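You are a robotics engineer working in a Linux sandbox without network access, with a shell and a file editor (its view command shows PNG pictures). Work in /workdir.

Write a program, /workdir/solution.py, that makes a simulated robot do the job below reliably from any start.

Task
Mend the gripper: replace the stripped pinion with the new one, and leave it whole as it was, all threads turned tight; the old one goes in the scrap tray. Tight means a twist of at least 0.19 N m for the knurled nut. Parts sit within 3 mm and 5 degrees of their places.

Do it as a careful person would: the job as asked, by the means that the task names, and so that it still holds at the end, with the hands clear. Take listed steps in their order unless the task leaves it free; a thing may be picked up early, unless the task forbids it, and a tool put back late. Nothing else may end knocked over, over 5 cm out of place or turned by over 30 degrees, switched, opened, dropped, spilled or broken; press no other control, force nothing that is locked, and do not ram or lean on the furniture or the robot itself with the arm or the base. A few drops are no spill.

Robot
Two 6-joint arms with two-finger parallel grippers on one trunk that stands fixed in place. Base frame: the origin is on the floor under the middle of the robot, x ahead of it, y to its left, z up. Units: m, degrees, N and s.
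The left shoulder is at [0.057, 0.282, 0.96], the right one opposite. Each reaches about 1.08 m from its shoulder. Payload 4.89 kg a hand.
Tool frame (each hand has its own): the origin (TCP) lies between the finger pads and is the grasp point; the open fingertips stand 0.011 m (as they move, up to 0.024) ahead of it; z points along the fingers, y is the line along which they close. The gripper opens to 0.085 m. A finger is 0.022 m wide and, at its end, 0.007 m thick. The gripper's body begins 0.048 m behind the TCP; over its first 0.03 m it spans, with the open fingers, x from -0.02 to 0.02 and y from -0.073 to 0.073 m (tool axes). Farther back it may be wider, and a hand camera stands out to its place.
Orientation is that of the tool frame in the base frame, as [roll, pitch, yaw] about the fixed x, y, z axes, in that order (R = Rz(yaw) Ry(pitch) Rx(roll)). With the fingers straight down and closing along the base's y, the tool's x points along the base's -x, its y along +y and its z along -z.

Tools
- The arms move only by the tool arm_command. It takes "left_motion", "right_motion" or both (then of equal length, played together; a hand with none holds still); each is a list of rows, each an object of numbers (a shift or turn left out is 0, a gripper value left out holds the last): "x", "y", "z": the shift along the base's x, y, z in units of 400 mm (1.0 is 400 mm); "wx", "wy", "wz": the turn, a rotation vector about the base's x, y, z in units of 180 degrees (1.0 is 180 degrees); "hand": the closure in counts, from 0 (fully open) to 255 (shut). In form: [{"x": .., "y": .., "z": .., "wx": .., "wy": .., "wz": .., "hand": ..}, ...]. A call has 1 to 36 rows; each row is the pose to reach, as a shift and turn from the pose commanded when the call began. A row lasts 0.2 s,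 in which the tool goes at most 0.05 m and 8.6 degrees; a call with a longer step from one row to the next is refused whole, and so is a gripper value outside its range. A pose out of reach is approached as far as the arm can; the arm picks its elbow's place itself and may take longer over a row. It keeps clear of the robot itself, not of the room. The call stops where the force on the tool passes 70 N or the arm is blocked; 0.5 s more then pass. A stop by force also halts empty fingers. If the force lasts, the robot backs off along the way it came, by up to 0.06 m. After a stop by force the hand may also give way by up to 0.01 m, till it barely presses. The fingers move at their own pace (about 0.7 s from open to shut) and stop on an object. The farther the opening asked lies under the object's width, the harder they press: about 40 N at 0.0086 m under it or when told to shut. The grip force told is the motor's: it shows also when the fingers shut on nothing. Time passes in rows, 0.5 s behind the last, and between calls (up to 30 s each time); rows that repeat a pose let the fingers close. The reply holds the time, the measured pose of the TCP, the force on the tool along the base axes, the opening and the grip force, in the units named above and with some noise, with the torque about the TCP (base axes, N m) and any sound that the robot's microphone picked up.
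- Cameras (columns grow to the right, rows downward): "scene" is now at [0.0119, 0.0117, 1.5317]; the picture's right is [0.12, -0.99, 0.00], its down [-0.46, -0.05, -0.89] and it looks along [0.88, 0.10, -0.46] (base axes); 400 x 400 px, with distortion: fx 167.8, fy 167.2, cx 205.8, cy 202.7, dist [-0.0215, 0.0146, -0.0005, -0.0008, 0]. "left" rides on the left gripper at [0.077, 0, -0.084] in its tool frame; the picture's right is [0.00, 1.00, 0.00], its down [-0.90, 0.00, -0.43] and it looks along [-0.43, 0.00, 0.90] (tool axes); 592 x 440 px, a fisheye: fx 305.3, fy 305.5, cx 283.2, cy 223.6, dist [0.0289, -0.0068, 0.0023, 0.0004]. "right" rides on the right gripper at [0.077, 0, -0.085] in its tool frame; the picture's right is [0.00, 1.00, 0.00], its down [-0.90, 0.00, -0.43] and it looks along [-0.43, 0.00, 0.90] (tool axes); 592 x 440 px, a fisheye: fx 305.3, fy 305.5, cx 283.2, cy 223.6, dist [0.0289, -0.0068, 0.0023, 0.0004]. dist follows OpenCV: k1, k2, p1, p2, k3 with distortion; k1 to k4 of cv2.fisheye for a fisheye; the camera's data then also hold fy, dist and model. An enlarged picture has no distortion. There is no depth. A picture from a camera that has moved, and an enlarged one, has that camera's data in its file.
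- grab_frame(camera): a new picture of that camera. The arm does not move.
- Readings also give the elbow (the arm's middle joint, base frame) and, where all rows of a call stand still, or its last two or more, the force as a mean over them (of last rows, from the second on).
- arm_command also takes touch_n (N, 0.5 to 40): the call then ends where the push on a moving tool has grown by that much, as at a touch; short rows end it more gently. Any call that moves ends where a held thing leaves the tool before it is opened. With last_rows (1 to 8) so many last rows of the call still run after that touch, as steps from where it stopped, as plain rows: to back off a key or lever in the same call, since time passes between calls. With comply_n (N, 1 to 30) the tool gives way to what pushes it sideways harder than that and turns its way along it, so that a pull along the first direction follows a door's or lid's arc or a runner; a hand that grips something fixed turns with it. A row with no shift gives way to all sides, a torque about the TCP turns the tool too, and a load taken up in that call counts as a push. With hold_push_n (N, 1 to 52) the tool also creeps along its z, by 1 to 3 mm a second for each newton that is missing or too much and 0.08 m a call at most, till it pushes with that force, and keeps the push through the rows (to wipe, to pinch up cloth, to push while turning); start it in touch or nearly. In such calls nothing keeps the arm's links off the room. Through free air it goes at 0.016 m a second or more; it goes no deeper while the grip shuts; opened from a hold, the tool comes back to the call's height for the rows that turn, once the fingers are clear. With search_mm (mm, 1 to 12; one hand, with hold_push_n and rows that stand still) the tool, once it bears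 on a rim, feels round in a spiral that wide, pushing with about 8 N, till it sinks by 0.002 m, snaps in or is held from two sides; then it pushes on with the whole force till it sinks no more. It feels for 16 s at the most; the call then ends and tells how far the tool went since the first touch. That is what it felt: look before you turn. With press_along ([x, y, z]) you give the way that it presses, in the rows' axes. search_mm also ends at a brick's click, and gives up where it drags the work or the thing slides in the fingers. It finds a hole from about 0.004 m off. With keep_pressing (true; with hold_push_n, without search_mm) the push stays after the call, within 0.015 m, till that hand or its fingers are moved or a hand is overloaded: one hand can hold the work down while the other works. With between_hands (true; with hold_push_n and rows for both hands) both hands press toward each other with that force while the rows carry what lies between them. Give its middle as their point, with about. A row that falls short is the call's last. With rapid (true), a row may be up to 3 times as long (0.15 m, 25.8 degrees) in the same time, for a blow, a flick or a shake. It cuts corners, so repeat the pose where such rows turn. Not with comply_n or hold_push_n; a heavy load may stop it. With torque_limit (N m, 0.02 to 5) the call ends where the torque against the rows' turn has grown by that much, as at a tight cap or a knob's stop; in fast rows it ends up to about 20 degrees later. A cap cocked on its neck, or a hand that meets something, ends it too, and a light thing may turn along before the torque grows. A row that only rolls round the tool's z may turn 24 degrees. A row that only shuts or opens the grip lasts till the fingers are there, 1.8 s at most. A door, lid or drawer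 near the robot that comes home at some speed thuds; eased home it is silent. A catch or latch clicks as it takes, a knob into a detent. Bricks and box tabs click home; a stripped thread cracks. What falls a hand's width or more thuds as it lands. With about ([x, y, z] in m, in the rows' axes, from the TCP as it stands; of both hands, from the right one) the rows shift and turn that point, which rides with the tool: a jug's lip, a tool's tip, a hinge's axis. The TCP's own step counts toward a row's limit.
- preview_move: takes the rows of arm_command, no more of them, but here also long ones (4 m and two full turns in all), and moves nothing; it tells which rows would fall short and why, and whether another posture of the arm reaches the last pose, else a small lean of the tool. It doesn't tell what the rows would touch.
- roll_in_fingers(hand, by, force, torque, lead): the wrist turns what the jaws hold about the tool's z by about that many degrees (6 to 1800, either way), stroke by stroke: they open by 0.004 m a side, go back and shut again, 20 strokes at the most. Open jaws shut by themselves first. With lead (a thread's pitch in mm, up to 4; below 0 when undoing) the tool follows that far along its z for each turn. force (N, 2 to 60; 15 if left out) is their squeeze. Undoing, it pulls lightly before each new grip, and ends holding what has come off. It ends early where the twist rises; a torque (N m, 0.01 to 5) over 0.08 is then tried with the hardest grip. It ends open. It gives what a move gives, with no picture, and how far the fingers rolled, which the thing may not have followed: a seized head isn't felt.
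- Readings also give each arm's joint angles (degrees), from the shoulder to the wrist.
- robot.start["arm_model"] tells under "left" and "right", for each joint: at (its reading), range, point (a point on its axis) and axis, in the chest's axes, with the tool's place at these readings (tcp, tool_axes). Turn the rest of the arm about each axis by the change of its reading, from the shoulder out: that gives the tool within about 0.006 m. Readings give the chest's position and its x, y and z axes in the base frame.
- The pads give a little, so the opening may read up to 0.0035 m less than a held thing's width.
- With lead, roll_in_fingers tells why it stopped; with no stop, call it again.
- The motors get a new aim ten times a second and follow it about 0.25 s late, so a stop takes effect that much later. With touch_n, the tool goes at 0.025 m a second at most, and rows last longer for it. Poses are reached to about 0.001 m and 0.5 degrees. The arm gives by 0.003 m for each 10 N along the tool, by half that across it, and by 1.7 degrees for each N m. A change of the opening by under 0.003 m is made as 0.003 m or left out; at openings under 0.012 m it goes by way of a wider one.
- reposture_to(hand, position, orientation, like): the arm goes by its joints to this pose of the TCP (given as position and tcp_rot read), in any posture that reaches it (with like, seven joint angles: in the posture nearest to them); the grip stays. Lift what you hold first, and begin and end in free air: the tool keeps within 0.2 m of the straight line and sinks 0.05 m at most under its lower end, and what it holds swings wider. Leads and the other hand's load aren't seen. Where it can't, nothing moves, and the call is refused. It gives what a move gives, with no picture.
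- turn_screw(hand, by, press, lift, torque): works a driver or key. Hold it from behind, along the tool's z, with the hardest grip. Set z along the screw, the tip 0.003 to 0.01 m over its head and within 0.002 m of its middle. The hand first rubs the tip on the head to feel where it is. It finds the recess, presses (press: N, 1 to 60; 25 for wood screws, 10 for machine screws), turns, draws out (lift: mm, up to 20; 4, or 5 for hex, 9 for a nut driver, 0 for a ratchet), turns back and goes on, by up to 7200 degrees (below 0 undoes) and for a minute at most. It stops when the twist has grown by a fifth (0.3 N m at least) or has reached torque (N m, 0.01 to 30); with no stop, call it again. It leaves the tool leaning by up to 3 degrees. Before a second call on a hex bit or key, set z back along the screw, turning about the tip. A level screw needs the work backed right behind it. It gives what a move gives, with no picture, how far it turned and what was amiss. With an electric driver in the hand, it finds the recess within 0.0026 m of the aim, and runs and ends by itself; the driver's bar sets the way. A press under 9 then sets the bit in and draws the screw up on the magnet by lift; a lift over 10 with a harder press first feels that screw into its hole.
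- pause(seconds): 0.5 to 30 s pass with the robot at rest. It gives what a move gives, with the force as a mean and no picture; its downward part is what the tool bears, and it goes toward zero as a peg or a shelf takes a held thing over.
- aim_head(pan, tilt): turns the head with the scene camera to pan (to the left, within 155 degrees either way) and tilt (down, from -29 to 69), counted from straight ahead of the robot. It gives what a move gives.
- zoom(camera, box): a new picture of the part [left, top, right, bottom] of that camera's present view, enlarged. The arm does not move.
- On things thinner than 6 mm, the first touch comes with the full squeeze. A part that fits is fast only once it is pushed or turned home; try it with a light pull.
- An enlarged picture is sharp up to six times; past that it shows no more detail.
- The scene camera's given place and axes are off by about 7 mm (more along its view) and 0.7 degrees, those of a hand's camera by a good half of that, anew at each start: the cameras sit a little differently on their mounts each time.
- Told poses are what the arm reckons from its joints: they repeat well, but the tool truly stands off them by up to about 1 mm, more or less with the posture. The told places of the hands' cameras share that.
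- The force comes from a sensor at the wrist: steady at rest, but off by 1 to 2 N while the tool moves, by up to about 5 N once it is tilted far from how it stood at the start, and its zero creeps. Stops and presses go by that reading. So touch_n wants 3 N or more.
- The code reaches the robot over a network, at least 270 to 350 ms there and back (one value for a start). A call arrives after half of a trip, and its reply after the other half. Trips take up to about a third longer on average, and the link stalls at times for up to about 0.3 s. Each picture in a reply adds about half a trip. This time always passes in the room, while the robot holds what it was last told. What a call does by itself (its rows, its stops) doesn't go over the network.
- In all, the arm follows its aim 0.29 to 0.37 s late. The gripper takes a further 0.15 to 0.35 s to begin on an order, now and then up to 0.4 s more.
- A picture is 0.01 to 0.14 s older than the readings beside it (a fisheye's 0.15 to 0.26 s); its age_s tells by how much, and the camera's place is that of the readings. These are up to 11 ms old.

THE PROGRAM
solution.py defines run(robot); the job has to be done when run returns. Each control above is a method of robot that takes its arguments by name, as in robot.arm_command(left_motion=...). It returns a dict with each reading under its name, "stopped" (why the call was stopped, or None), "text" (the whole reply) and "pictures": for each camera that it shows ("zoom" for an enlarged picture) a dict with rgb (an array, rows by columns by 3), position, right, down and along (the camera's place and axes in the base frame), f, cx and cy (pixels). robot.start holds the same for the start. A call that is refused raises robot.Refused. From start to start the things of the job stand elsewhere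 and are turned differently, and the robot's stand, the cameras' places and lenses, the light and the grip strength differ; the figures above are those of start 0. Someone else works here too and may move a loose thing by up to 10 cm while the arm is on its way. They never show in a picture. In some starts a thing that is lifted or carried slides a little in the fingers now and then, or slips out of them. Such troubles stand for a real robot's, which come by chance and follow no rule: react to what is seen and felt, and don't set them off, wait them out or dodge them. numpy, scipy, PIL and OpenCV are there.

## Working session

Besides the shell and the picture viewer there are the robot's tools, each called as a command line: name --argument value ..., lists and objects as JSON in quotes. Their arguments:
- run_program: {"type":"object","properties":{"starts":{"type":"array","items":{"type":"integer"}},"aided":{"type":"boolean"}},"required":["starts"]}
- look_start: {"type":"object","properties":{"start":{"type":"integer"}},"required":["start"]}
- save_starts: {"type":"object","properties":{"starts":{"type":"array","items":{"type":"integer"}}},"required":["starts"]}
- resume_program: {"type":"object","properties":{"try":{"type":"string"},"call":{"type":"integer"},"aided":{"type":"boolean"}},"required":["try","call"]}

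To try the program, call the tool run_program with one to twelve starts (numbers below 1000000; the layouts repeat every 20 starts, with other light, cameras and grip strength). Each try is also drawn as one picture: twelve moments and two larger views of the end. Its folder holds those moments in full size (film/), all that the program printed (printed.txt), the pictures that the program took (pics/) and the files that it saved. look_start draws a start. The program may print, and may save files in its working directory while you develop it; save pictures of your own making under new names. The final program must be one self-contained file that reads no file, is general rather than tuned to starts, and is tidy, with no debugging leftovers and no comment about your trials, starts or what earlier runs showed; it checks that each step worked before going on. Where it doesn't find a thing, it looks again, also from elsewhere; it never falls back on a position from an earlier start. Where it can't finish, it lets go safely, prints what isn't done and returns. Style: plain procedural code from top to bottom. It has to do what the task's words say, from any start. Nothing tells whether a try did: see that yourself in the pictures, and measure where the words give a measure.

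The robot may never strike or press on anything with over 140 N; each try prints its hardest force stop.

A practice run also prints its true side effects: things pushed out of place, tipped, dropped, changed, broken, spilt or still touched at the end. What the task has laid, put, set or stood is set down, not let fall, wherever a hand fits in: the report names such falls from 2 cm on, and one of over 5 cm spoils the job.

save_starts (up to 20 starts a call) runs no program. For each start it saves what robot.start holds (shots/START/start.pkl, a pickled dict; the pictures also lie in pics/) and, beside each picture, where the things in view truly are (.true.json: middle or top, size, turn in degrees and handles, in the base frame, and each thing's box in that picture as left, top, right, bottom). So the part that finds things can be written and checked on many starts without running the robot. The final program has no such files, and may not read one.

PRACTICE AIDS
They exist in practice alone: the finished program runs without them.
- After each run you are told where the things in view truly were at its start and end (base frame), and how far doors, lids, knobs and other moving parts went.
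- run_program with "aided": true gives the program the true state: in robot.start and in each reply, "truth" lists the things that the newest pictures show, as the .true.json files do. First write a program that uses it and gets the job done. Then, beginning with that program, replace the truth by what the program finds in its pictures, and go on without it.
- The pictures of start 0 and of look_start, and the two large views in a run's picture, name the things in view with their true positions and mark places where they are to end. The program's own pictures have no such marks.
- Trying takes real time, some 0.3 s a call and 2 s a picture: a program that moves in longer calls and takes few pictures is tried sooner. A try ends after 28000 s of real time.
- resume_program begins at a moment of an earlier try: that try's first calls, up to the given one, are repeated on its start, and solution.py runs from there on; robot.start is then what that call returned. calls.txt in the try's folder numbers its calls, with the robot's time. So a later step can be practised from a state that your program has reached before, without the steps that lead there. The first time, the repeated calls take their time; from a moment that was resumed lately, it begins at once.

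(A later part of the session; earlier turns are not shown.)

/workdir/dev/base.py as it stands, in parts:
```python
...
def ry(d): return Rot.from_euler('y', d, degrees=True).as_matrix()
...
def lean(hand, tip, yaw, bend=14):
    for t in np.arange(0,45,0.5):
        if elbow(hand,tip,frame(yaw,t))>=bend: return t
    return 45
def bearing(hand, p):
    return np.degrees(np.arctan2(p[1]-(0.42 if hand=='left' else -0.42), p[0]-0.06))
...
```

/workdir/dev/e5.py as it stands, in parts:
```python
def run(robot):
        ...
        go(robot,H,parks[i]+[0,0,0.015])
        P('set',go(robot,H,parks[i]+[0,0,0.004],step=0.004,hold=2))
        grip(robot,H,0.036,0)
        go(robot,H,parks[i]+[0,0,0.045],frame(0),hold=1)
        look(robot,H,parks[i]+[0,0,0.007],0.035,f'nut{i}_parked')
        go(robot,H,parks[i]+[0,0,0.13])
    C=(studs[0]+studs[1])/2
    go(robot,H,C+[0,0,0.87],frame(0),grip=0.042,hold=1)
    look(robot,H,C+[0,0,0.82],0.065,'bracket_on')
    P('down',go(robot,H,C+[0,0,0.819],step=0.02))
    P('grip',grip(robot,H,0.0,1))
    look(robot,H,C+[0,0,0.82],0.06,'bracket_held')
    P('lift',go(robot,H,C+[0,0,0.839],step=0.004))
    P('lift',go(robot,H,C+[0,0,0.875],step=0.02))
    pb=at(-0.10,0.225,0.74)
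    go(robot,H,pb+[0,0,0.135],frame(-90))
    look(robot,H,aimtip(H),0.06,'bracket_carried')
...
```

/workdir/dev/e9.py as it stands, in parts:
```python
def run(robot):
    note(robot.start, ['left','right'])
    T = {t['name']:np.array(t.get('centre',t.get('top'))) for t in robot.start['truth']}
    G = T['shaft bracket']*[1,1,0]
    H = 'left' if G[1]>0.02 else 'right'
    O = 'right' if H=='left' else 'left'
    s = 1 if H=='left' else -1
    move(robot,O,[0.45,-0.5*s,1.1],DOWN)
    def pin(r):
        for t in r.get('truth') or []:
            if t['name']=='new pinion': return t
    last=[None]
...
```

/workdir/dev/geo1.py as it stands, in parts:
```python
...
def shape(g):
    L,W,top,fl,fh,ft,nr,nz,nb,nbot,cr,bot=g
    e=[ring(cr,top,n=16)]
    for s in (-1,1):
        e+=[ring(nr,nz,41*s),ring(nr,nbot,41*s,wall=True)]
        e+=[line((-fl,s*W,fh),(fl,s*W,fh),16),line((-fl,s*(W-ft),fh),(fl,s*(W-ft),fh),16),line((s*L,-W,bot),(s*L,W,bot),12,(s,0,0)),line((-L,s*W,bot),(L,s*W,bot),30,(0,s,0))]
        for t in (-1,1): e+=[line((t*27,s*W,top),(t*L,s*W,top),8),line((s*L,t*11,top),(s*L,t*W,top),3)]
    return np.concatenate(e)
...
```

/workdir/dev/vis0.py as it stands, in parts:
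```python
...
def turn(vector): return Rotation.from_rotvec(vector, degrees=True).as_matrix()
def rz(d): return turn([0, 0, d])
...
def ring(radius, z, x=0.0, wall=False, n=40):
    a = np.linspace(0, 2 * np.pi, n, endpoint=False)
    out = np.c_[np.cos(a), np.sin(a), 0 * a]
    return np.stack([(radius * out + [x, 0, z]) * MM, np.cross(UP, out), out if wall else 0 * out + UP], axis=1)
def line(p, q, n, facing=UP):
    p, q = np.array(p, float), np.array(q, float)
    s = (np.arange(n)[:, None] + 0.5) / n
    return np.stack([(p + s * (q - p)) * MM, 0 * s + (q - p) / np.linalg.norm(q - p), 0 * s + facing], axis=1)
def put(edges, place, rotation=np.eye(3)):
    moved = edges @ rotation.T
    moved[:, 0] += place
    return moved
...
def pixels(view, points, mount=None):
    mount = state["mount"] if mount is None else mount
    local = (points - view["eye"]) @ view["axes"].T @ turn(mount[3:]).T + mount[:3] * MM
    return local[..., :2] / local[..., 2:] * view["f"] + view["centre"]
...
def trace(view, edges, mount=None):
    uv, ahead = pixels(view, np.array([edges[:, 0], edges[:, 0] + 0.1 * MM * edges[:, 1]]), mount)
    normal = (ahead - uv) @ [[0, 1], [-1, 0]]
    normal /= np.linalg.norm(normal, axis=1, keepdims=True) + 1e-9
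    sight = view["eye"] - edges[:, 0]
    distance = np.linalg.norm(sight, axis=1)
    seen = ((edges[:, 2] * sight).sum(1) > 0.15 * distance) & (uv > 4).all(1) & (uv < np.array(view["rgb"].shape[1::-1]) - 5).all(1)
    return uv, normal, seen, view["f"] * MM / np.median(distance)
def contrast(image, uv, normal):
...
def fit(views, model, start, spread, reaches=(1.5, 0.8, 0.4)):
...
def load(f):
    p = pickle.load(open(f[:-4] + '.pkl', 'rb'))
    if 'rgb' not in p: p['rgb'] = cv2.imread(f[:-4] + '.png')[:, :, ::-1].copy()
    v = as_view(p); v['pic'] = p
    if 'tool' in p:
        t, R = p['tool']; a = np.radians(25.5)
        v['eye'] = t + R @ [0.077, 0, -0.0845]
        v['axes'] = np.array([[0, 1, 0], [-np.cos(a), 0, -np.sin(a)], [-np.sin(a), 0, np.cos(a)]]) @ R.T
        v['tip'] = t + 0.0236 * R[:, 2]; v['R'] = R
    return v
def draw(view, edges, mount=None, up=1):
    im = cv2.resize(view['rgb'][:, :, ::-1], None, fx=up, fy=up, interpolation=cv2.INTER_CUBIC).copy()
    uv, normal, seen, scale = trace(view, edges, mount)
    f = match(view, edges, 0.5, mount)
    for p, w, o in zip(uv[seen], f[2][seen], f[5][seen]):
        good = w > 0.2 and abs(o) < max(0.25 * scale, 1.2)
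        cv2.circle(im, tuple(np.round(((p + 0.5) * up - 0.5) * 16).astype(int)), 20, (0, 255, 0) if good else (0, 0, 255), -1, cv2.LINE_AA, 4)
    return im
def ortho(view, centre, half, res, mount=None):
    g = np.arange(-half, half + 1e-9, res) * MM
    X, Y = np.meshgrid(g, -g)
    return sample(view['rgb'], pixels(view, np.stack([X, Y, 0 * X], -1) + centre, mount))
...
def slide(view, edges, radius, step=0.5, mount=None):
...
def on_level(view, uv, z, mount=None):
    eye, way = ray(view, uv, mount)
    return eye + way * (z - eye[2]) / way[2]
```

View /tmp/m1.png

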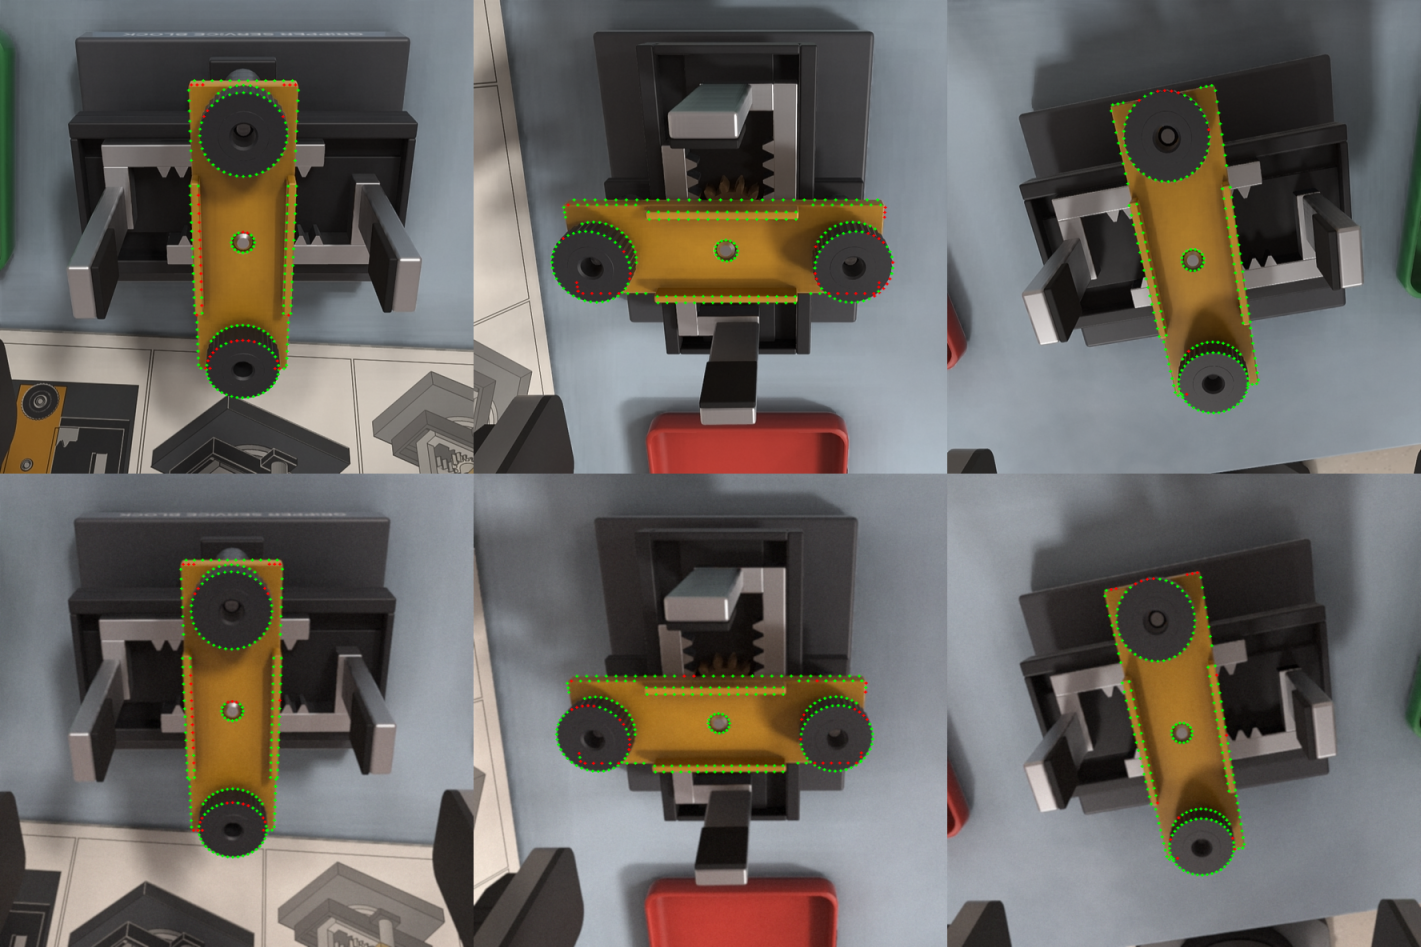

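```bash
cd /workdir/dev; cat > t2.py <<'EOF'
from vis0 import *
M=pickle.load(open('mounts.pkl','rb'))
GS={0:(0.877,0.05),1:(0.777,0.05),7:(0.827,-0.05),13:(0.877,-0.1)}
def tile(f,s,c,half,res=None):
    v=load(glob.glob(f)[0]); res=half*2/520
    im=ortho(v,np.array(c),half,res,M[s][:6])[:,:,::-1].copy()
    im=np.clip(255*(im/255.)**0.7,0,255).astype(np.uint8)
    n=im.shape[0]
    for k in np.arange(-half//5*5,half+1,5):
        p=int(round((k+half)/res))
        col=(0,255,255) if k==0 else (0,200,0)
        for j in np.arange(-half//5*5,half+1,5):
            q=int(round((j+half)/res)); cv2.drawMarker(im,(p,q),(0,255,255) if k==0 or j==0 else (0,200,0),cv2.MARKER_CROSS,5,1)
    return im[:520,:520]
ims=[tile('../runs/007_start0/v25*.png',0,(0.877,0.05,0.7945),55),tile('../runs/007_start0/v23*.png',0,(0.877,0.05,0.7945),30),tile('../runs/007_start0/v16*.png',0,(0.877,0.05,0.817),55),
tile('../runs/008_start1/v01*.png',1,(0.766,-0.104,0.744+0.0105),20),tile('../runs/007_start0/v19*.png',0,(0.777,0.10,0.750),15),tile('../runs/007_start0/v08*.png',0,(0.777,0.15,0.754),20)]
cv2.imwrite('/tmp/m1.png',np.vstack([np.hstack(ims[:3]),np.hstack(ims[3:])]))
EOF
python t2.py
```

```text
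(no output)
```

View /tmp/m1.png

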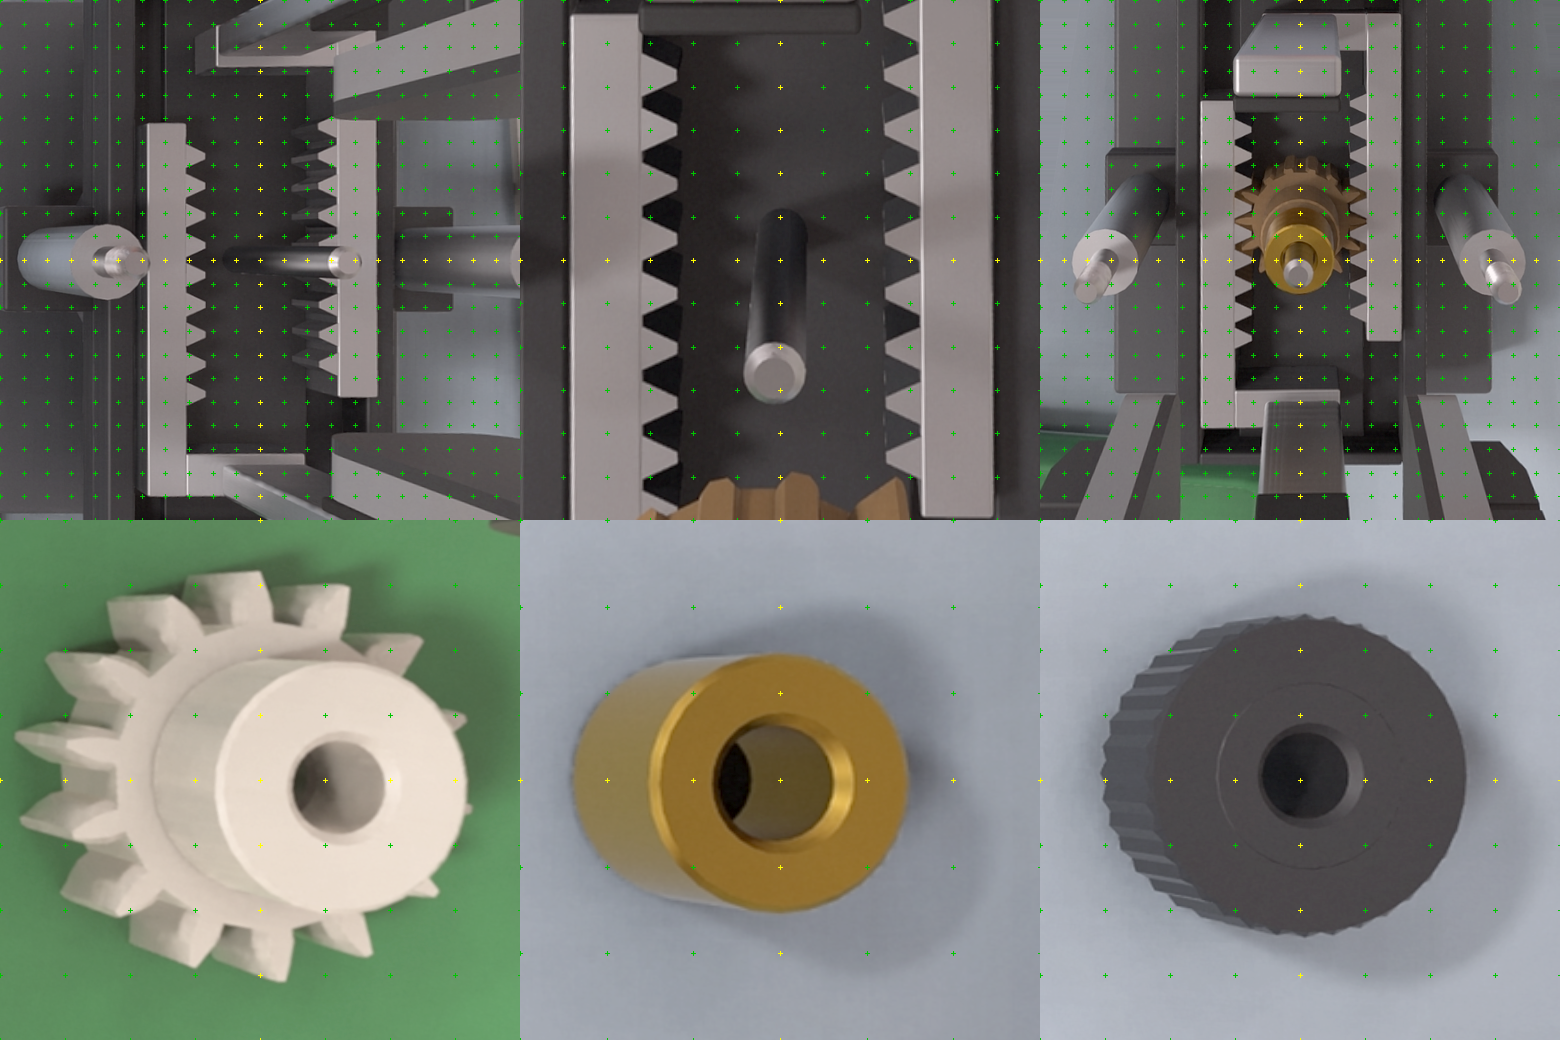

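```bash
cd /workdir/dev; python - <<'EOF'
s=open('vis0.py').read()
s=s.replace('''    return uv, normal, seen, view["f"] * MM / np.median(distance)''','''    x, y, z = ((edges[:, 0] - view["tip"]) @ view["R"]).T / MM
    gap = np.abs(y) - view["width"] / MM / 2
    seen &= ~((gap > -0.5) & (gap < 30) & (x < 11) & (z < (11 - x) * (108 + z) / (77 - x)))
    return uv, normal, seen, view["f"] * MM / np.median(distance)''')
s=s.replace("v['R'] = R\n","v['R'] = R; v['width'] = p['width']\n")
open('vis0.py','w').write(s)
EOF
cat > geo2.py <<'EOF'
from vis0 import *
import sys
M=pickle.load(open('mounts.pkl','rb'))
GS={0:(0.877,0.05),1:(0.777,0.05),7:(0.827,-0.05),13:(0.877,-0.1)}
def L(pat):
    out=[]
    for f in sorted(glob.glob('../runs/'+pat)):
        v=load(f); s=int(f.split('start')[1].split('/')[0]); m=M[s][:6]
        back=turn(m[3:])@v['axes']; v['eye']=v['eye']-m[:3]*MM@back; v['axes']=back; v['G']=np.array([*GS[s],0]); v['name']=f[8:-4]; out.append(v)
    return out
def tr(v,name,near):
    c=[t for t in v['pic']['truth'] if name in t['name']]
    return min(c,key=lambda t:np.linalg.norm(np.array(t['centre'])-near))
def nut(g): return np.concatenate([ring(g[0],14),ring(g[1],g[2],wall=True),ring(g[3],g[4],n=16)])
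def collar(g): return np.concatenate([ring(g[0],g[5]),ring(g[1],g[2],wall=True),ring(g[3],g[4],n=20)])
def pinion(g):
    e=[ring(g[0],g[1]),ring(g[2],g[3],n=20),ring(9,g[4],wall=True)]
    for s in (-1,1):
        tooth=np.concatenate([line((12.2,s*g[5],g[7]),(15.2,s*g[6],g[8]),3,(0.9,0,0.45)),line((13,s*g[9],g[11]),(15.4,s*g[10],g[11]),2,(1,0,-0.2))])
        e+=[put(tooth,0,rz(k*360/14)) for k in range(14)]
    return np.concatenate(e)
def block(g):
    e=[ring(g[0],g[1],x) for x in (-41,41)]+[ring(g[2],g[3],n=16)]
    rack=[line((g[4],-27,g[5]),(g[4],38,g[5]),20)]
    for k in np.arange(-3.5,4):
        for s in (-1,1): rack+=[line((15.7,k*2*np.pi+s*g[6],g[5]),(12.3,k*2*np.pi+s*g[7],g[5]),2)]
        rack+=[line((g[8],k*2*np.pi-0.3,g[5]),(g[8],k*2*np.pi+0.3,g[5]),1)]
    rack=np.concatenate(rack)
    return np.concatenate(e+[rack,put(rack,0,rz(180))])
def joint(views,shape,g0,poses,spread,gs=0.7,show=None):
    n=len(g0); P=[]
    for v,(p,R) in zip(views,poses):
        sc,sh=slide(v,put(shape(g0),p,R),3,0.3); top=p+[0,0,0.01]
        P.append((p+on_level(v,pixels(v,top)+sh,top[2])-top,R))
    model=lambda x:([put(shape(x[:n]),p+x[n+4*i:n+4*i+3]*MM,rz(x[n+4*i+3])@R) for i,(p,R) in enumerate(P)],None)
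    x=np.r_[g0,np.zeros(4*len(views))]
    for it in range(2): x,q=fit(views,model,np.r_[x[:n],np.zeros(4*len(views))],np.r_[[gs]*n,list(spread)*len(views)],(0.8,0.5,0.4))
    print(np.round(x[:n],2).tolist())
    for i,v in enumerate(views): print('  ',v['name'],np.round((P[i][0]-poses[i][0])/MM+x[n+4*i:n+4*i+3],2),round(x[n+4*i+3],1),round(q[i],2))
    ims=[cv2.resize(draw(v,e),(400,400),interpolation=cv2.INTER_AREA) for v,e in zip(views,model(x)[0])]
    return [ims[i] for i in show]
if __name__=='__main__':
    ims=[]
    V=L('007*/v*nut?_parked.png')+L('007*/v*nut0_pre.png')
    ims+=joint(V,nut,[12.15,12.2,5.7,3.5,13.3],[(np.array(tr(v,'nut',v['pic']['point'])['centre'])-[0,0,0.007],np.eye(3)) for v in V],(1,1,0.05,0.01),show=(0,4,9))
    V=L('007*/v*collar_parked.png')+L('008*/v07*.png')
    ims+=joint(V,collar,[7.3,7.3,0.5,3.9,9.8,9.7],[(np.array([*tr(v,'collar',v['pic']['point'])['centre'][:2],0.74]),np.eye(3)) for v in V],(1,1,0.05,0.01),show=(0,3))
    V=L('008*/v0[16]*.png')+L('007*/v*old_on.png')[:0]
    ims+=joint(V,pinion,[8.8,20.7,3.9,20.7,10,1.6,0.7,10,10,1.5,0.6,0.7],[(np.array(tr(v,'new',v['pic']['point'])['centre'])-[0,0,0.0103],rz(tr(v,'new',v['pic']['point'])['yaw'])) for v in V],(1,1,0.3,1),show=(0,1))
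    V=L('007*/v*empty2.png')+L('007*/v*collar_on.png')+L('007*/v*empty.png')
    ims+=joint(V,block,[7,817,2.8,822.5,24.2,795,2.0,0.8,12],[(v['G'],np.eye(3)) for v in V],(1,1,0.02,1),show=(0,3,5,7,10))
    cv2.imwrite('/tmp/m1.png',np.vstack([np.hstack(ims[i:i+4]) for i in (0,4,8)]))
EOF
sed -i 's/top=p+\[0,0,0.01\]/top=put(shape(g0),p,R)[:,0].mean(0)/' geo2.py; time python geo2.py
```

```text
[12.25, 12.16, 5.76, 3.32, 13.81]
   007_start0/v08_nut0_parked [-0.53  0.36 -0.01] -0.0 0.96
   007_start0/v11_nut1_parked [ 0.03 -0.34  0.  ] -0.0 0.91
   007_start1/v08_nut0_parked [ 0.01 -0.19  0.02] -0.0 0.91
   007_start1/v11_nut1_parked [0.41 0.7  0.  ] -0.0 0.9
   007_start13/v08_nut0_parked [ 0.49  0.07 -0.01] -0.0 0.91
   007_start13/v11_nut1_parked [-0.28  0.34 -0.  ] -0.0 0.9
   007_start7/v08_nut0_parked [ 0.56  0.09 -0.02] 0.0 0.87
   007_start7/v11_nut1_parked [-0.24  0.38 -0.02] -0.0 0.9
   007_start0/v06_nut0_pre [-0.39  0.11  0.01] 0.0 0.9
   007_start1/v06_nut0_pre [-0.14  0.42  0.01] 0.0 0.91
   007_start13/v06_nut0_pre [-0.26 -0.02  0.02] -0.0 0.89
   007_start7/v06_nut0_pre [-0.2 -0.   0. ] -0.0 0.94
[7.47, 7.47, -0.12, 4.04, 10.49, 9.85]
   007_start0/v19_collar_parked [-0.05 -0.17 -0.01] 0.0 1.0
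   007_start1/v19_collar_parked [0.15 0.22 0.01] -0.0 1.0
   007_start13/v19_collar_parked [0.64 0.14 0.  ] 0.0 0.99
   007_start7/v19_collar_parked [ 1.24  0.59 -0.01] -0.0 0.99
   008_start1/v07_collar_loose [-0.5   0.49 -0.  ] -0.0 1.0
[9.04, 20.85, 4.05, 21.28, 10.05, 1.75, 1.26, 9.78, 9.17, 1.72, 0.71, 0.63]
   008_start1/v01_new_loose [ 0.75  0.3  -0.02] -0.4 0.89
   008_start1/v06_new_in [-0.03 -0.35 -0.01] 0.3 0.87
[7.04, 817.05, 3.07, 822.0, 24.33, 794.87, 2.5, 0.93, 11.81]
   007_start0/v25_empty2 [ 0.09  0.09 -0.  ] -0.0 0.92
   007_start1/v25_empty2 [ 0.36  0.1  -0.  ] -0.1 0.9
   007_start13/v25_empty2 [0.61 0.19 0.01] -0.1 0.93
   007_start7/v25_empty2 [0.76 0.14 0.01] -0.0 0.91
   007_start0/v16_collar_on [-0.33 -0.43 -0.02] -0.0 0.94
   007_start1/v16_collar_on [-0.17  0.38  0.01] -0.0 0.94
   007_start13/v16_collar_on [-0.13 -0.37 -0.01] -0.1 0.94
   007_start7/v16_collar_on [ 0.42 -0.16 -0.  ] -0.1 0.94
   007_start0/v23_empty [ 0.07 -0.49  0.01] 0.1 0.96
   007_start1/v23_empty [-0.12  0.03  0.01] -0.0 0.95
   007_start13/v23_empty [-0.15 -0.1  -0.01] -0.1 0.95
   007_start7/v23_empty [ 0.26  0.07 -0.02] 0.0 0.89
real	0m42.598s
user	0m56.061s
sys	0m0.369s
```

View /tmp/m1.png

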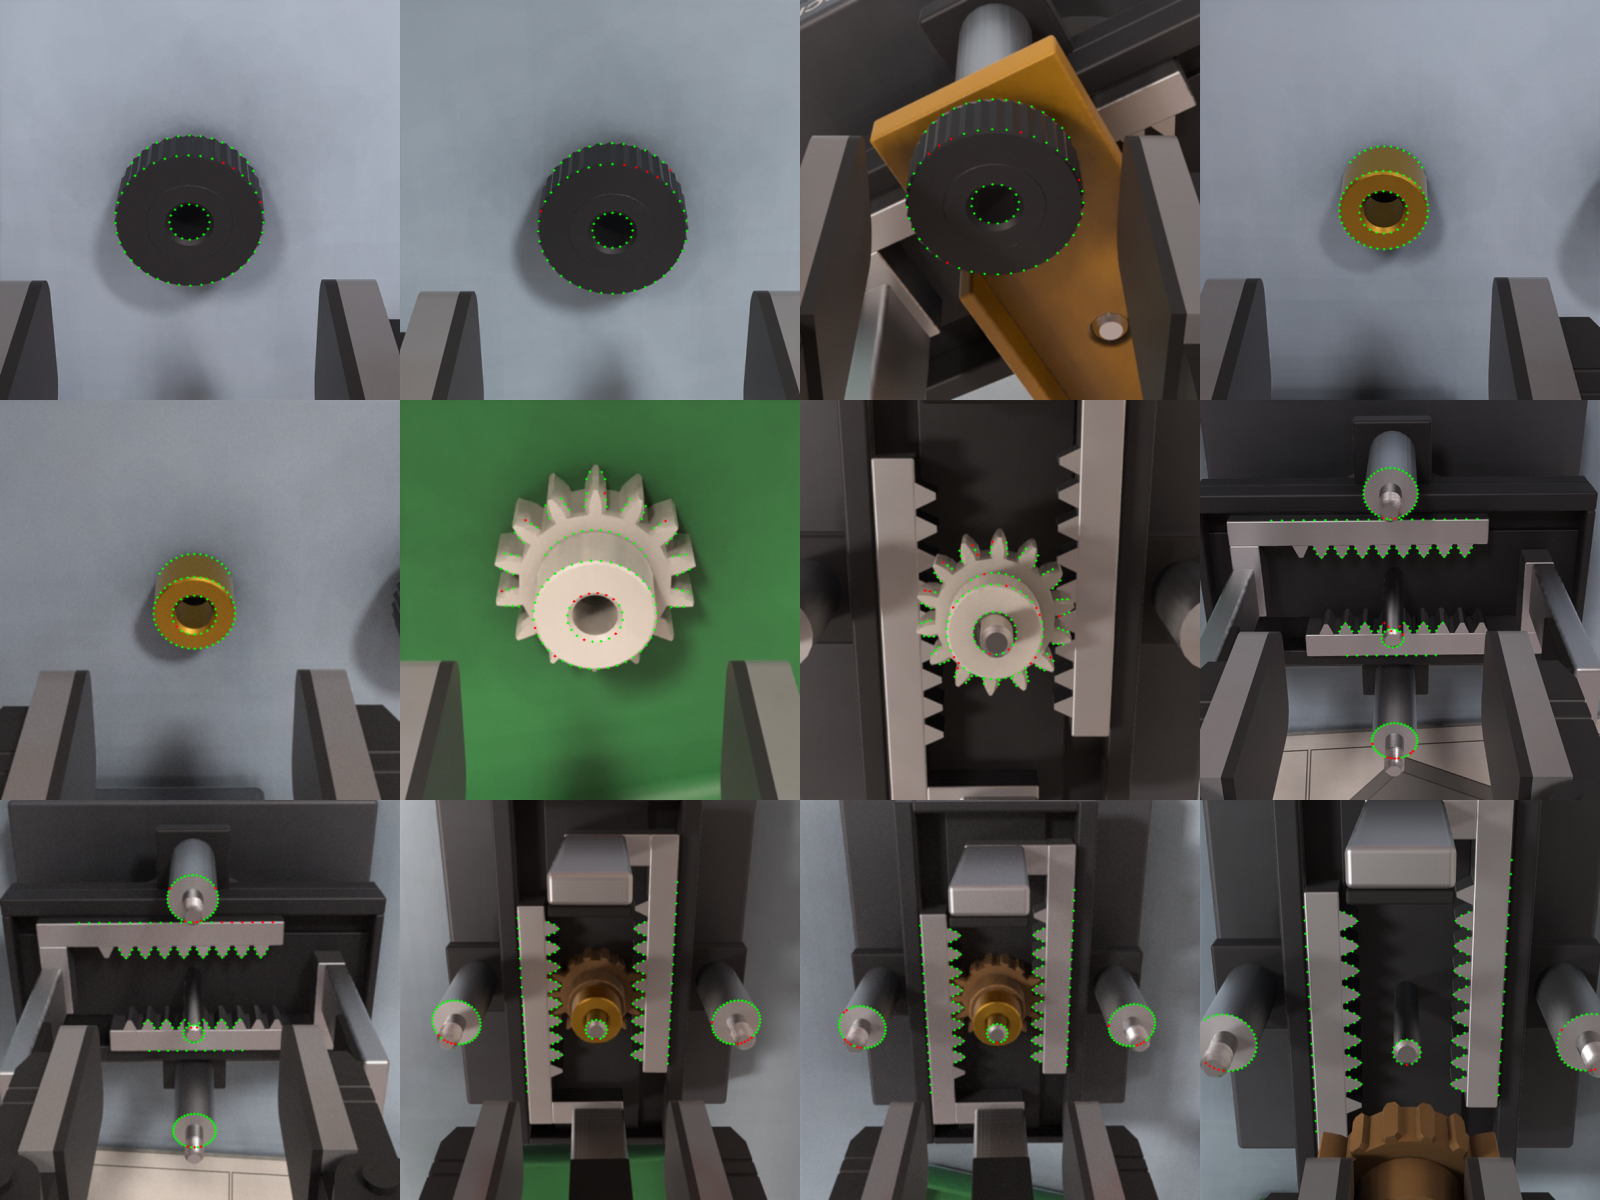

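```bash
cd /workdir/dev; cat > geo3.py <<'EOF'
from geo2 import *
NUT=nut([12.25,12.16,5.75,3.3,13.8]); COLLAR=collar([7.47,7.47,0,4.0,10.2,9.85]); PINION=pinion([9.0,20.85,4.0,21,10,1.75,1.2,9.8,9.2,1.72,0.7,0.6]); BLOCK=block([7.04,817,3.05,822,24.3,794.9,2.45,0.93,11.8])
def bracket(nuts):
    e=[ring(3.8,6,n=16)]
    for s in (-1,1):
        e+=[line((-24.5,s*16,13.1),(24.5,s*16,13.1),16),line((-24.5,s*13.55,13.1),(24.5,s*13.55,13.1),16),line((s*51.9,-16,0.7),(s*51.9,16,0.7),12,(s,0,0)),line((-52,s*16,0.7),(52,s*16,0.7),30,(0,s,0))]
        for t in (-1,1): e+=[line((t*27,s*16,6),(t*52,s*16,6),8),line((s*51.9,t*11,6),(s*51.9,t*16,6),3)]
        e+=[put(NUT,[s*0.041,0,0.006])] if nuts else [ring(3.8,6,41*s,n=16),line((s*51.9,-11,6),(s*51.9,11,6),8)]
    return np.concatenate(e)
WHOLE=bracket(True); BRACKET=bracket(False)
if __name__=='__main__':
  for s,G in GS.items():
    C=np.array([*G,0]); V=[];E=[]
    for pat,e in (('cal*',put(WHOLE,[0,0,0.817])),('nut0_pre',put(WHOLE,[0,0,0.817])),('bracket_on',put(BRACKET,[0,0,0.817])),('collar_on',BLOCK),('empty*',BLOCK)):
        for f in sorted(glob.glob(f'../runs/007_start{s}/v*{pat}.png')): V.append(load(f)); E.append(e)
    f0=[v['f'] for v in V]
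    for fs in (1e-4,3):
        def model(x):
            for v,f in zip(V,f0): v['f']=f*(1+x[9]/100)
            return [put(e,C+[x[6]*MM,x[7]*MM,0],rz(x[8])) for e in E],x[:6]
        x,q=fit(V,model,np.r_[M[s],0],[4,4,6,.5,.5,.5,2,2,1,fs],(0.8,0.6,0.5))
        print(s,np.round(x,2).tolist(),np.round(np.mean(q),3))
  ims=[]
  FL=np.diag([-1,1,-1.])
  for pat,shape,h in (('007*/v*nut?_held.png',NUT,0.0055),('008*/v*nut_held.png',NUT,0.0055),('007*/v*collar_held.png',COLLAR,0.0025),('008*/v0[89]*.png',COLLAR,0.0025),('008*/v0[234]*.png',PINION,0.013),('007*/v*old_held.png',PINION,0.013),('007*/v*bracket_carried.png',BRACKET,0.002)):
    for i,v in enumerate(L(pat)):
        place=lambda x:put(shape,v['tip']+v['R']@FL@(x[:3]*MM-ry(x[3])@[0,0,h]),v['R']@FL@ry(x[3])@rz(x[4]))
        c=[]
        for sp in (np.arange(-12,13,2) if shape is PINION else [0]):
            x0=np.array([0,0,0,0,sp]); sc,sh=slide(v,place(x0),3,0.3); c.append((sc,sp,sh))
        sc,sp,sh=max(c,key=lambda c:c[0]); top=place(np.zeros(5))[:,0].mean(0); d=(on_level(v,pixels(v,top)+sh,top[2])-top)@v['R']@FL/MM
        x,q=fit([v],lambda x:([place(x)],None),[d[0],d[1],0,0,sp],[2,1,1.5,3,3 if shape is not NUT and shape is not COLLAR else 0.01],(0.8,0.5,0.4))
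        nm={id(NUT):'nut',id(COLLAR):'collar',id(PINION):'new' if '008' in pat else 'strip',id(BRACKET):'bracket'}[id(shape)]
        t=tr(v,nm,v['tip']); yaw=Rotation.from_matrix(v['R']@FL).as_euler('xyz',degrees=True)[2]
        rel=(np.array(t['centre'])-[0,0,t['size'][2]/2-h]-v['tip'])@v['R']@FL/MM
        print(v['name'].ljust(34),round(sc,2),np.round(x,2).tolist(),round(q[0],2),'truth',np.round(rel,1).tolist(),t['tilt'],round((t['yaw']-yaw+12.857)%25.714-12.857,1) if shape is PINION else '')
        if i<2: ims.append(cv2.resize(draw(v,place(x)),(400,400),interpolation=cv2.INTER_AREA))
  cv2.imwrite('/tmp/m1.png',np.vstack([np.hstack(ims[i:i+4]) for i in (1,5,9)]))
EOF
time python geo3.py
```

```text
0 [-3.18, -1.57, -6.55, -0.48, 0.18, -0.23, -0.24, -0.12, 0.02, -0.0] 0.727
0 [-3.13, -1.92, -8.62, -0.58, 0.16, -0.23, -0.21, -0.12, 0.01, -1.23] 0.737
1 [-0.25, -2.82, -0.42, -0.36, -0.49, 0.11, 0.05, 0.16, 0.13, 0.0] 0.792
1 [-0.23, -2.66, 0.27, -0.32, -0.49, 0.11, 0.04, 0.16, 0.13, 0.39] 0.791
7 [-1.24, -1.23, 6.29, -0.23, -0.28, -0.26, 0.24, 0.14, -0.05, -0.0] 0.763
7 [-1.21, -1.43, 4.97, -0.29, -0.29, -0.25, 0.24, 0.14, -0.04, -0.7] 0.764
13 [0.06, 0.67, -8.22, -0.07, 0.46, -0.33, -0.19, 0.02, -0.31, -0.0] 0.738
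13 [0.08, 0.49, -9.3, -0.12, 0.45, -0.33, -0.18, 0.03, -0.31, -0.64] 0.748
007_start0/v07_nut0_held           0.38 [-0.52, 0.07, 0.31, 2.29, 0.0] 0.91 truth [0.3, 0.6, 0.7] 0 
007_start0/v10_nut1_held           0.22 [-0.0, 0.0, -0.0, 0.0, 0.0] 0.55 truth [-0.4, 0.4, 0.4] 0 
007_start1/v07_nut0_held           0.42 [0.16, 0.24, 0.22, -0.51, -0.0] 0.9 truth [0.3, 0.2, -0.5] 0 
007_start1/v10_nut1_held           0.47 [0.42, 0.24, 0.38, -0.3, 0.0] 0.88 truth [0.4, 0.4, 0.3] 0 
007_start13/v07_nut0_held          0.39 [-0.22, 0.1, -0.3, 0.21, 0.0] 0.82 truth [0.1, -0.2, -0.6] 0 
007_start13/v10_nut1_held          0.39 [-0.0, 0.0, -0.0, 0.0, 0.0] 0.92 truth [0.1, 0.2, 0.1] 0 
007_start7/v07_nut0_held           0.37 [0.82, 0.06, -0.63, -0.62, -0.0] 0.85 truth [0.2, 0.2, -0.2] 0 
007_start7/v10_nut1_held           0.45 [0.0, 0.0, 0.0, -0.0, 0.0] 0.86 truth [-0.9, 0.2, 0.3] 0 
008_start1/v16_nut_held            0.43 [0.05, 0.18, 0.11, -0.87, -0.0] 0.91 truth [0.4, 0.4, -0.3] 0 
007_start0/v18_collar_held         0.42 [-0.25, 0.09, 1.07, -0.42, 0.0] 0.95 truth [-0.6, 0.5, 1.1] 0 
007_start1/v18_collar_held         0.44 [0.17, 0.21, 1.41, -0.86, 0.0] 0.95 truth [-0.1, 0.0, 0.5] 0 
007_start13/v18_collar_held        0.42 [-0.23, 0.1, 0.96, -0.69, 0.0] 0.98 truth [0.0, -0.2, 0.4] 0 
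007_start7/v18_collar_held         0.43 [0.76, 0.1, 0.56, 2.92, 0.0] 0.91 truth [0.4, 0.3, 1.2] 0 
008_start1/v08_collar_held         0.45 [0.14, 0.22, 1.08, -0.57, -0.0] 0.97 truth [0.4, -0.6, 0.3] 0 
008_start1/v09_collar_over         0.51 [0.57, 0.28, 0.37, 3.2, 0.0] 0.91 truth [0.0, -0.0, 0.3] 0 
008_start1/v02_new_held            0.36 [1.18, 0.26, -1.23, -0.73, -11.93] 0.84 truth [0.0, 0.2, -0.7] 1 12.7
008_start1/v03_new_over            0.38 [1.64, 0.18, -1.52, 1.36, 13.23] 0.81 truth [0.2, -0.2, -0.3] 0 -12.8
008_start1/v04_new_on              0.3 [2.43, 0.24, -2.38, 1.78, -6.66] 0.74 truth [0.0, -0.0, -0.5] 2 -9.8
007_start0/v22_old_held            0.29 [-0.14, 0.21, -0.54, 3.27, -11.04] 0.73 truth [-0.8, 0.6, 1.4] 2 -12.6
007_start1/v22_old_held            0.28 [1.82, 0.23, -1.44, 1.5, -13.29] 0.77 truth [1.0, 0.4, 0.9] 0 -12.8
007_start13/v22_old_held           0.27 [2.83, 0.12, -1.88, 0.71, -12.48] 0.74 truth [2.3, 0.1, 1.0] 0 -12.9
007_start7/v22_old_held            0.26 [2.0, 0.2, -0.78, 0.63, -12.69] 0.69 truth [1.5, 0.1, 1.7] 0 12.7
007_start0/v14_bracket_carried     0.63 [-0.12, -0.05, -0.29, -0.36, -0.12] 0.79 truth [-0.3, 0.0, 1.2] 1 
007_start1/v14_bracket_carried     0.64 [0.77, -0.02, 0.01, -0.17, -0.34] 0.76 truth [0.1, 0.3, 0.1] 1 
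007_start13/v14_bracket_carried    0.66 [-0.09, -0.08, -0.37, -0.37, -0.34] 0.84 truth [0.1, -0.2, -0.2] 0 
007_start7/v14_bracket_carried     0.65 [0.53, -0.19, -0.4, -0.36, -0.45] 0.78 truth [0.7, -0.5, 0.1] 0 
real	0m7.369s
user	0m10.531s
sys	0m0.357s
```

View /tmp/m1.png

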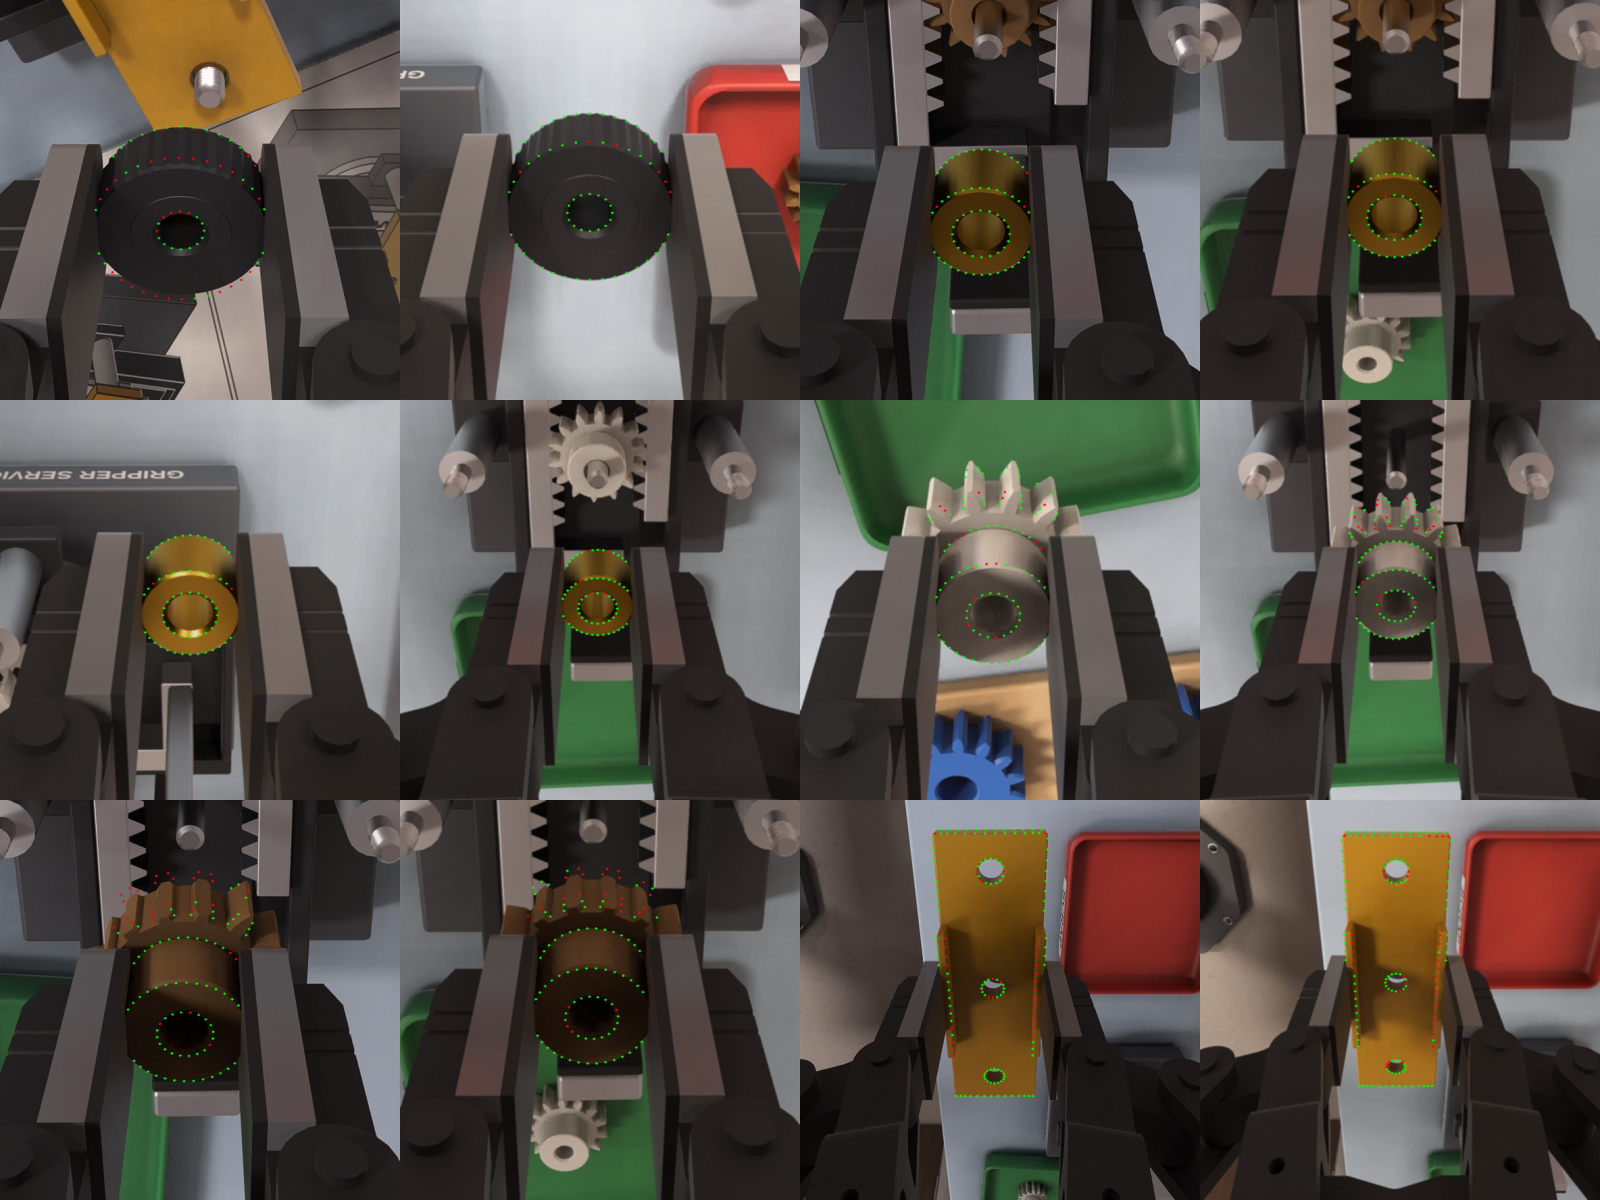

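```bash
cd /workdir/dev; cat > t3.py <<'EOF'
from base import *
import json,glob
for s in range(20):
    st=pickle.load(open(f'../shots/{s}/start.pkl','rb'))
    T={}
    for f in glob.glob(f'../shots/{s}/pics/*.true.json'):
        j=json.load(open(f)); j=j if isinstance(j,list) else j.get('things') or list(j.values())[0]
        for t in j: T[t['name']]=t
    G=np.array(T['shaft bracket']['centre'])*[1,1,0]; n=np.array(T['new pinion']['centre']) if 'new pinion' in T else G+[0,-.2,.75]
    o=f'{s:2d} G{G[:2]} new{np.round(n-G,3)[:2]}'
    for H in ('left','right'):
        if (H=='left' and G[1]<-0.01) or (H=='right' and G[1]>0.01): continue
        def need(p,b=14): return lean(H,p,bearing(H,p),b)
        o+=f" | {H} far {need(G+[.041,0,.849])}/{need(G+[.041,0,.835],14)}/{need(G+[.041,0,.835],8)} shaft {need(G+[0,0,.86])} {need(G+[0,0,.797])} new {need(n+[0,0,.04])} scrap {need(G+[-0.02,.17,.80])} park {[need(G+[-.1,y,.85]) for y in (-.05,.1,.2)]}".replace('np.float64','')
    print(o)
EOF
python t3.py
cat > t2.py <<'EOF'
from vis0 import *
M=pickle.load(open('mounts.pkl','rb'))
def tile(f,s,c,half):
    v=load(glob.glob(f)[0]); res=half*2/520
    im=ortho(v,np.array(c),half,res,M[s][:6])[:,:,::-1].copy()
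    im=np.clip(255*(im/255.)**0.5,0,255).astype(np.uint8)
    for k in np.arange(-70,71,10):
        for j in np.arange(-70,71,10):
            cv2.drawMarker(im,(int(round((k+half)/res)),int(round((j+half)/res))),(0,255,255) if k==0 or j==0 else (0,160,0),cv2.MARKER_CROSS,5,1)
    return im[:520,:520]
ims=[tile(f'../runs/007_start0/v0{k}*.png',0,(0.877,0.05,z),78) for z in (0.752,0.797) for k in (1,2,3)]
cv2.imwrite('/tmp/m1.png',np.vstack([np.hstack(ims[:3]),np.hstack(ims[3:])]))
EOF
python t2.py
```

```text
 0 G[0.877 0.05 ] new[-0.066 -0.146] | left far 6.0/5.5/4.5 shaft 0.0 0.0 new 0.0 scrap 0.0 park [(0.0), (0.0), (0.0)]
 1 G[0.777 0.05 ] new[-0.011 -0.154] | left far 0.0/0.0/0.0 shaft 0.0 0.0 new 0.0 scrap 0.0 park [(0.0), (0.0), (0.0)]
 2 G[0.727 0.05 ] new[-0.001 -0.198] | left far 0.0/0.0/0.0 shaft 0.0 0.0 new 0.0 scrap 0.0 park [(0.0), (0.0), (0.0)]
 3 G[0.777 0.05 ] new[-0.043 -0.16 ] | left far 0.0/0.0/0.0 shaft 0.0 0.0 new 0.0 scrap 0.0 park [(0.0), (0.0), (0.0)]
 4 G[ 0.777 -0.1  ] new[-0.037 -0.208] | right far 0.0/0.0/0.0 shaft 0.0 0.0 new 0.0 scrap 0.0 park [(0.0), (0.0), (0.0)]
 5 G[ 0.777 -0.1  ] new[-0.011 -0.164] | right far 0.0/0.0/0.0 shaft 0.0 0.0 new 0.0 scrap 0.0 park [(0.0), (0.0), (0.0)]
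 6 G[0.777 0.   ] new[-0.041 -0.168] | left far 0.0/0.0/0.0 shaft 0.0 0.0 new 0.0 scrap 0.0 park [(0.0), (0.0), (0.0)] | right far 0.0/0.0/0.0 shaft 0.0 0.0 new 0.0 scrap 0.0 park [(0.0), (0.0), (0.0)]
 7 G[ 0.827 -0.05 ] new[-0.006 -0.178] | right far 0.0/0.0/0.0 shaft 0.0 0.0 new 0.0 scrap 2.0 park [(0.0), (0.0), (0.0)]
 8 G[0.777 0.1  ] new[-0.018 -0.182] | left far 0.0/0.0/0.0 shaft 0.0 0.0 new 0.0 scrap 0.0 park [(0.0), (0.0), (0.0)]
 9 G[0.777 0.05 ] new[-0.049 -0.189] | left far 0.0/0.0/0.0 shaft 0.0 0.0 new 0.0 scrap 0.0 park [(0.0), (0.0), (0.0)]
10 G[ 0.827 -0.05 ] new[-0.026 -0.199] | right far 0.0/0.0/0.0 shaft 0.0 0.0 new 0.0 scrap 2.0 park [(0.0), (0.0), (0.0)]
11 G[0.827 0.1  ] new[-0.074 -0.154] | left far 0.0/0.0/0.0 shaft 0.0 0.0 new 0.0 scrap 0.0 park [(0.0), (0.0), (0.0)]
12 G[0.777 0.   ] new[-0.041 -0.203] | left far 0.0/0.0/0.0 shaft 0.0 0.0 new 1.0 scrap 0.0 park [(0.0), (0.0), (0.0)] | right far 0.0/0.0/0.0 shaft 0.0 0.0 new 0.0 scrap 0.0 park [(0.0), (0.0), (0.0)]
13 G[ 0.877 -0.1  ] new[-0.011 -0.159] | right far 2.0/1.5/1.0 shaft 0.0 0.0 new 0.0 scrap 5.0 park [(0.0), (0.0), (0.0)]
14 G[0.877 0.05 ] new[-0.002 -0.176] | left far 6.0/5.5/4.5 shaft 0.0 0.0 new 14.5 scrap 0.0 park [(0.0), (0.0), (0.0)]
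15 G[ 0.877 -0.1  ] new[-0.009 -0.2  ] | right far 2.0/1.5/1.0 shaft 0.0 0.0 new 0.0 scrap 5.0 park [(0.0), (0.0), (0.0)]
16 G[0.727 0.   ] new[-0.066 -0.158] | left far 0.0/0.0/0.0 shaft 0.0 0.0 new 0.0 scrap 0.0 park [(0.0), (0.0), (0.0)] | right far 0.0/0.0/0.0 shaft 0.0 0.0 new 0.0 scrap 0.0 park [(0.0), (0.0), (0.0)]
17 G[0.877 0.05 ] new[-0.018 -0.193] | left far 6.0/5.5/4.5 shaft 0.0 0.0 new 14.0 scrap 0.0 park [(0.0), (0.0), (0.0)]
18 G[0.777 0.05 ] new[-0.004 -0.179] | left far 0.0/0.0/0.0 shaft 0.0 0.0 new 0.0 scrap 0.0 park [(0.0), (0.0), (0.0)]
19 G[0.727 0.05 ] new[-0.017 -0.181] | left far 0.0/0.0/0.0 shaft 0.0 0.0 new 0.0 scrap 0.0 park [(0.0), (0.0), (0.0)]
```

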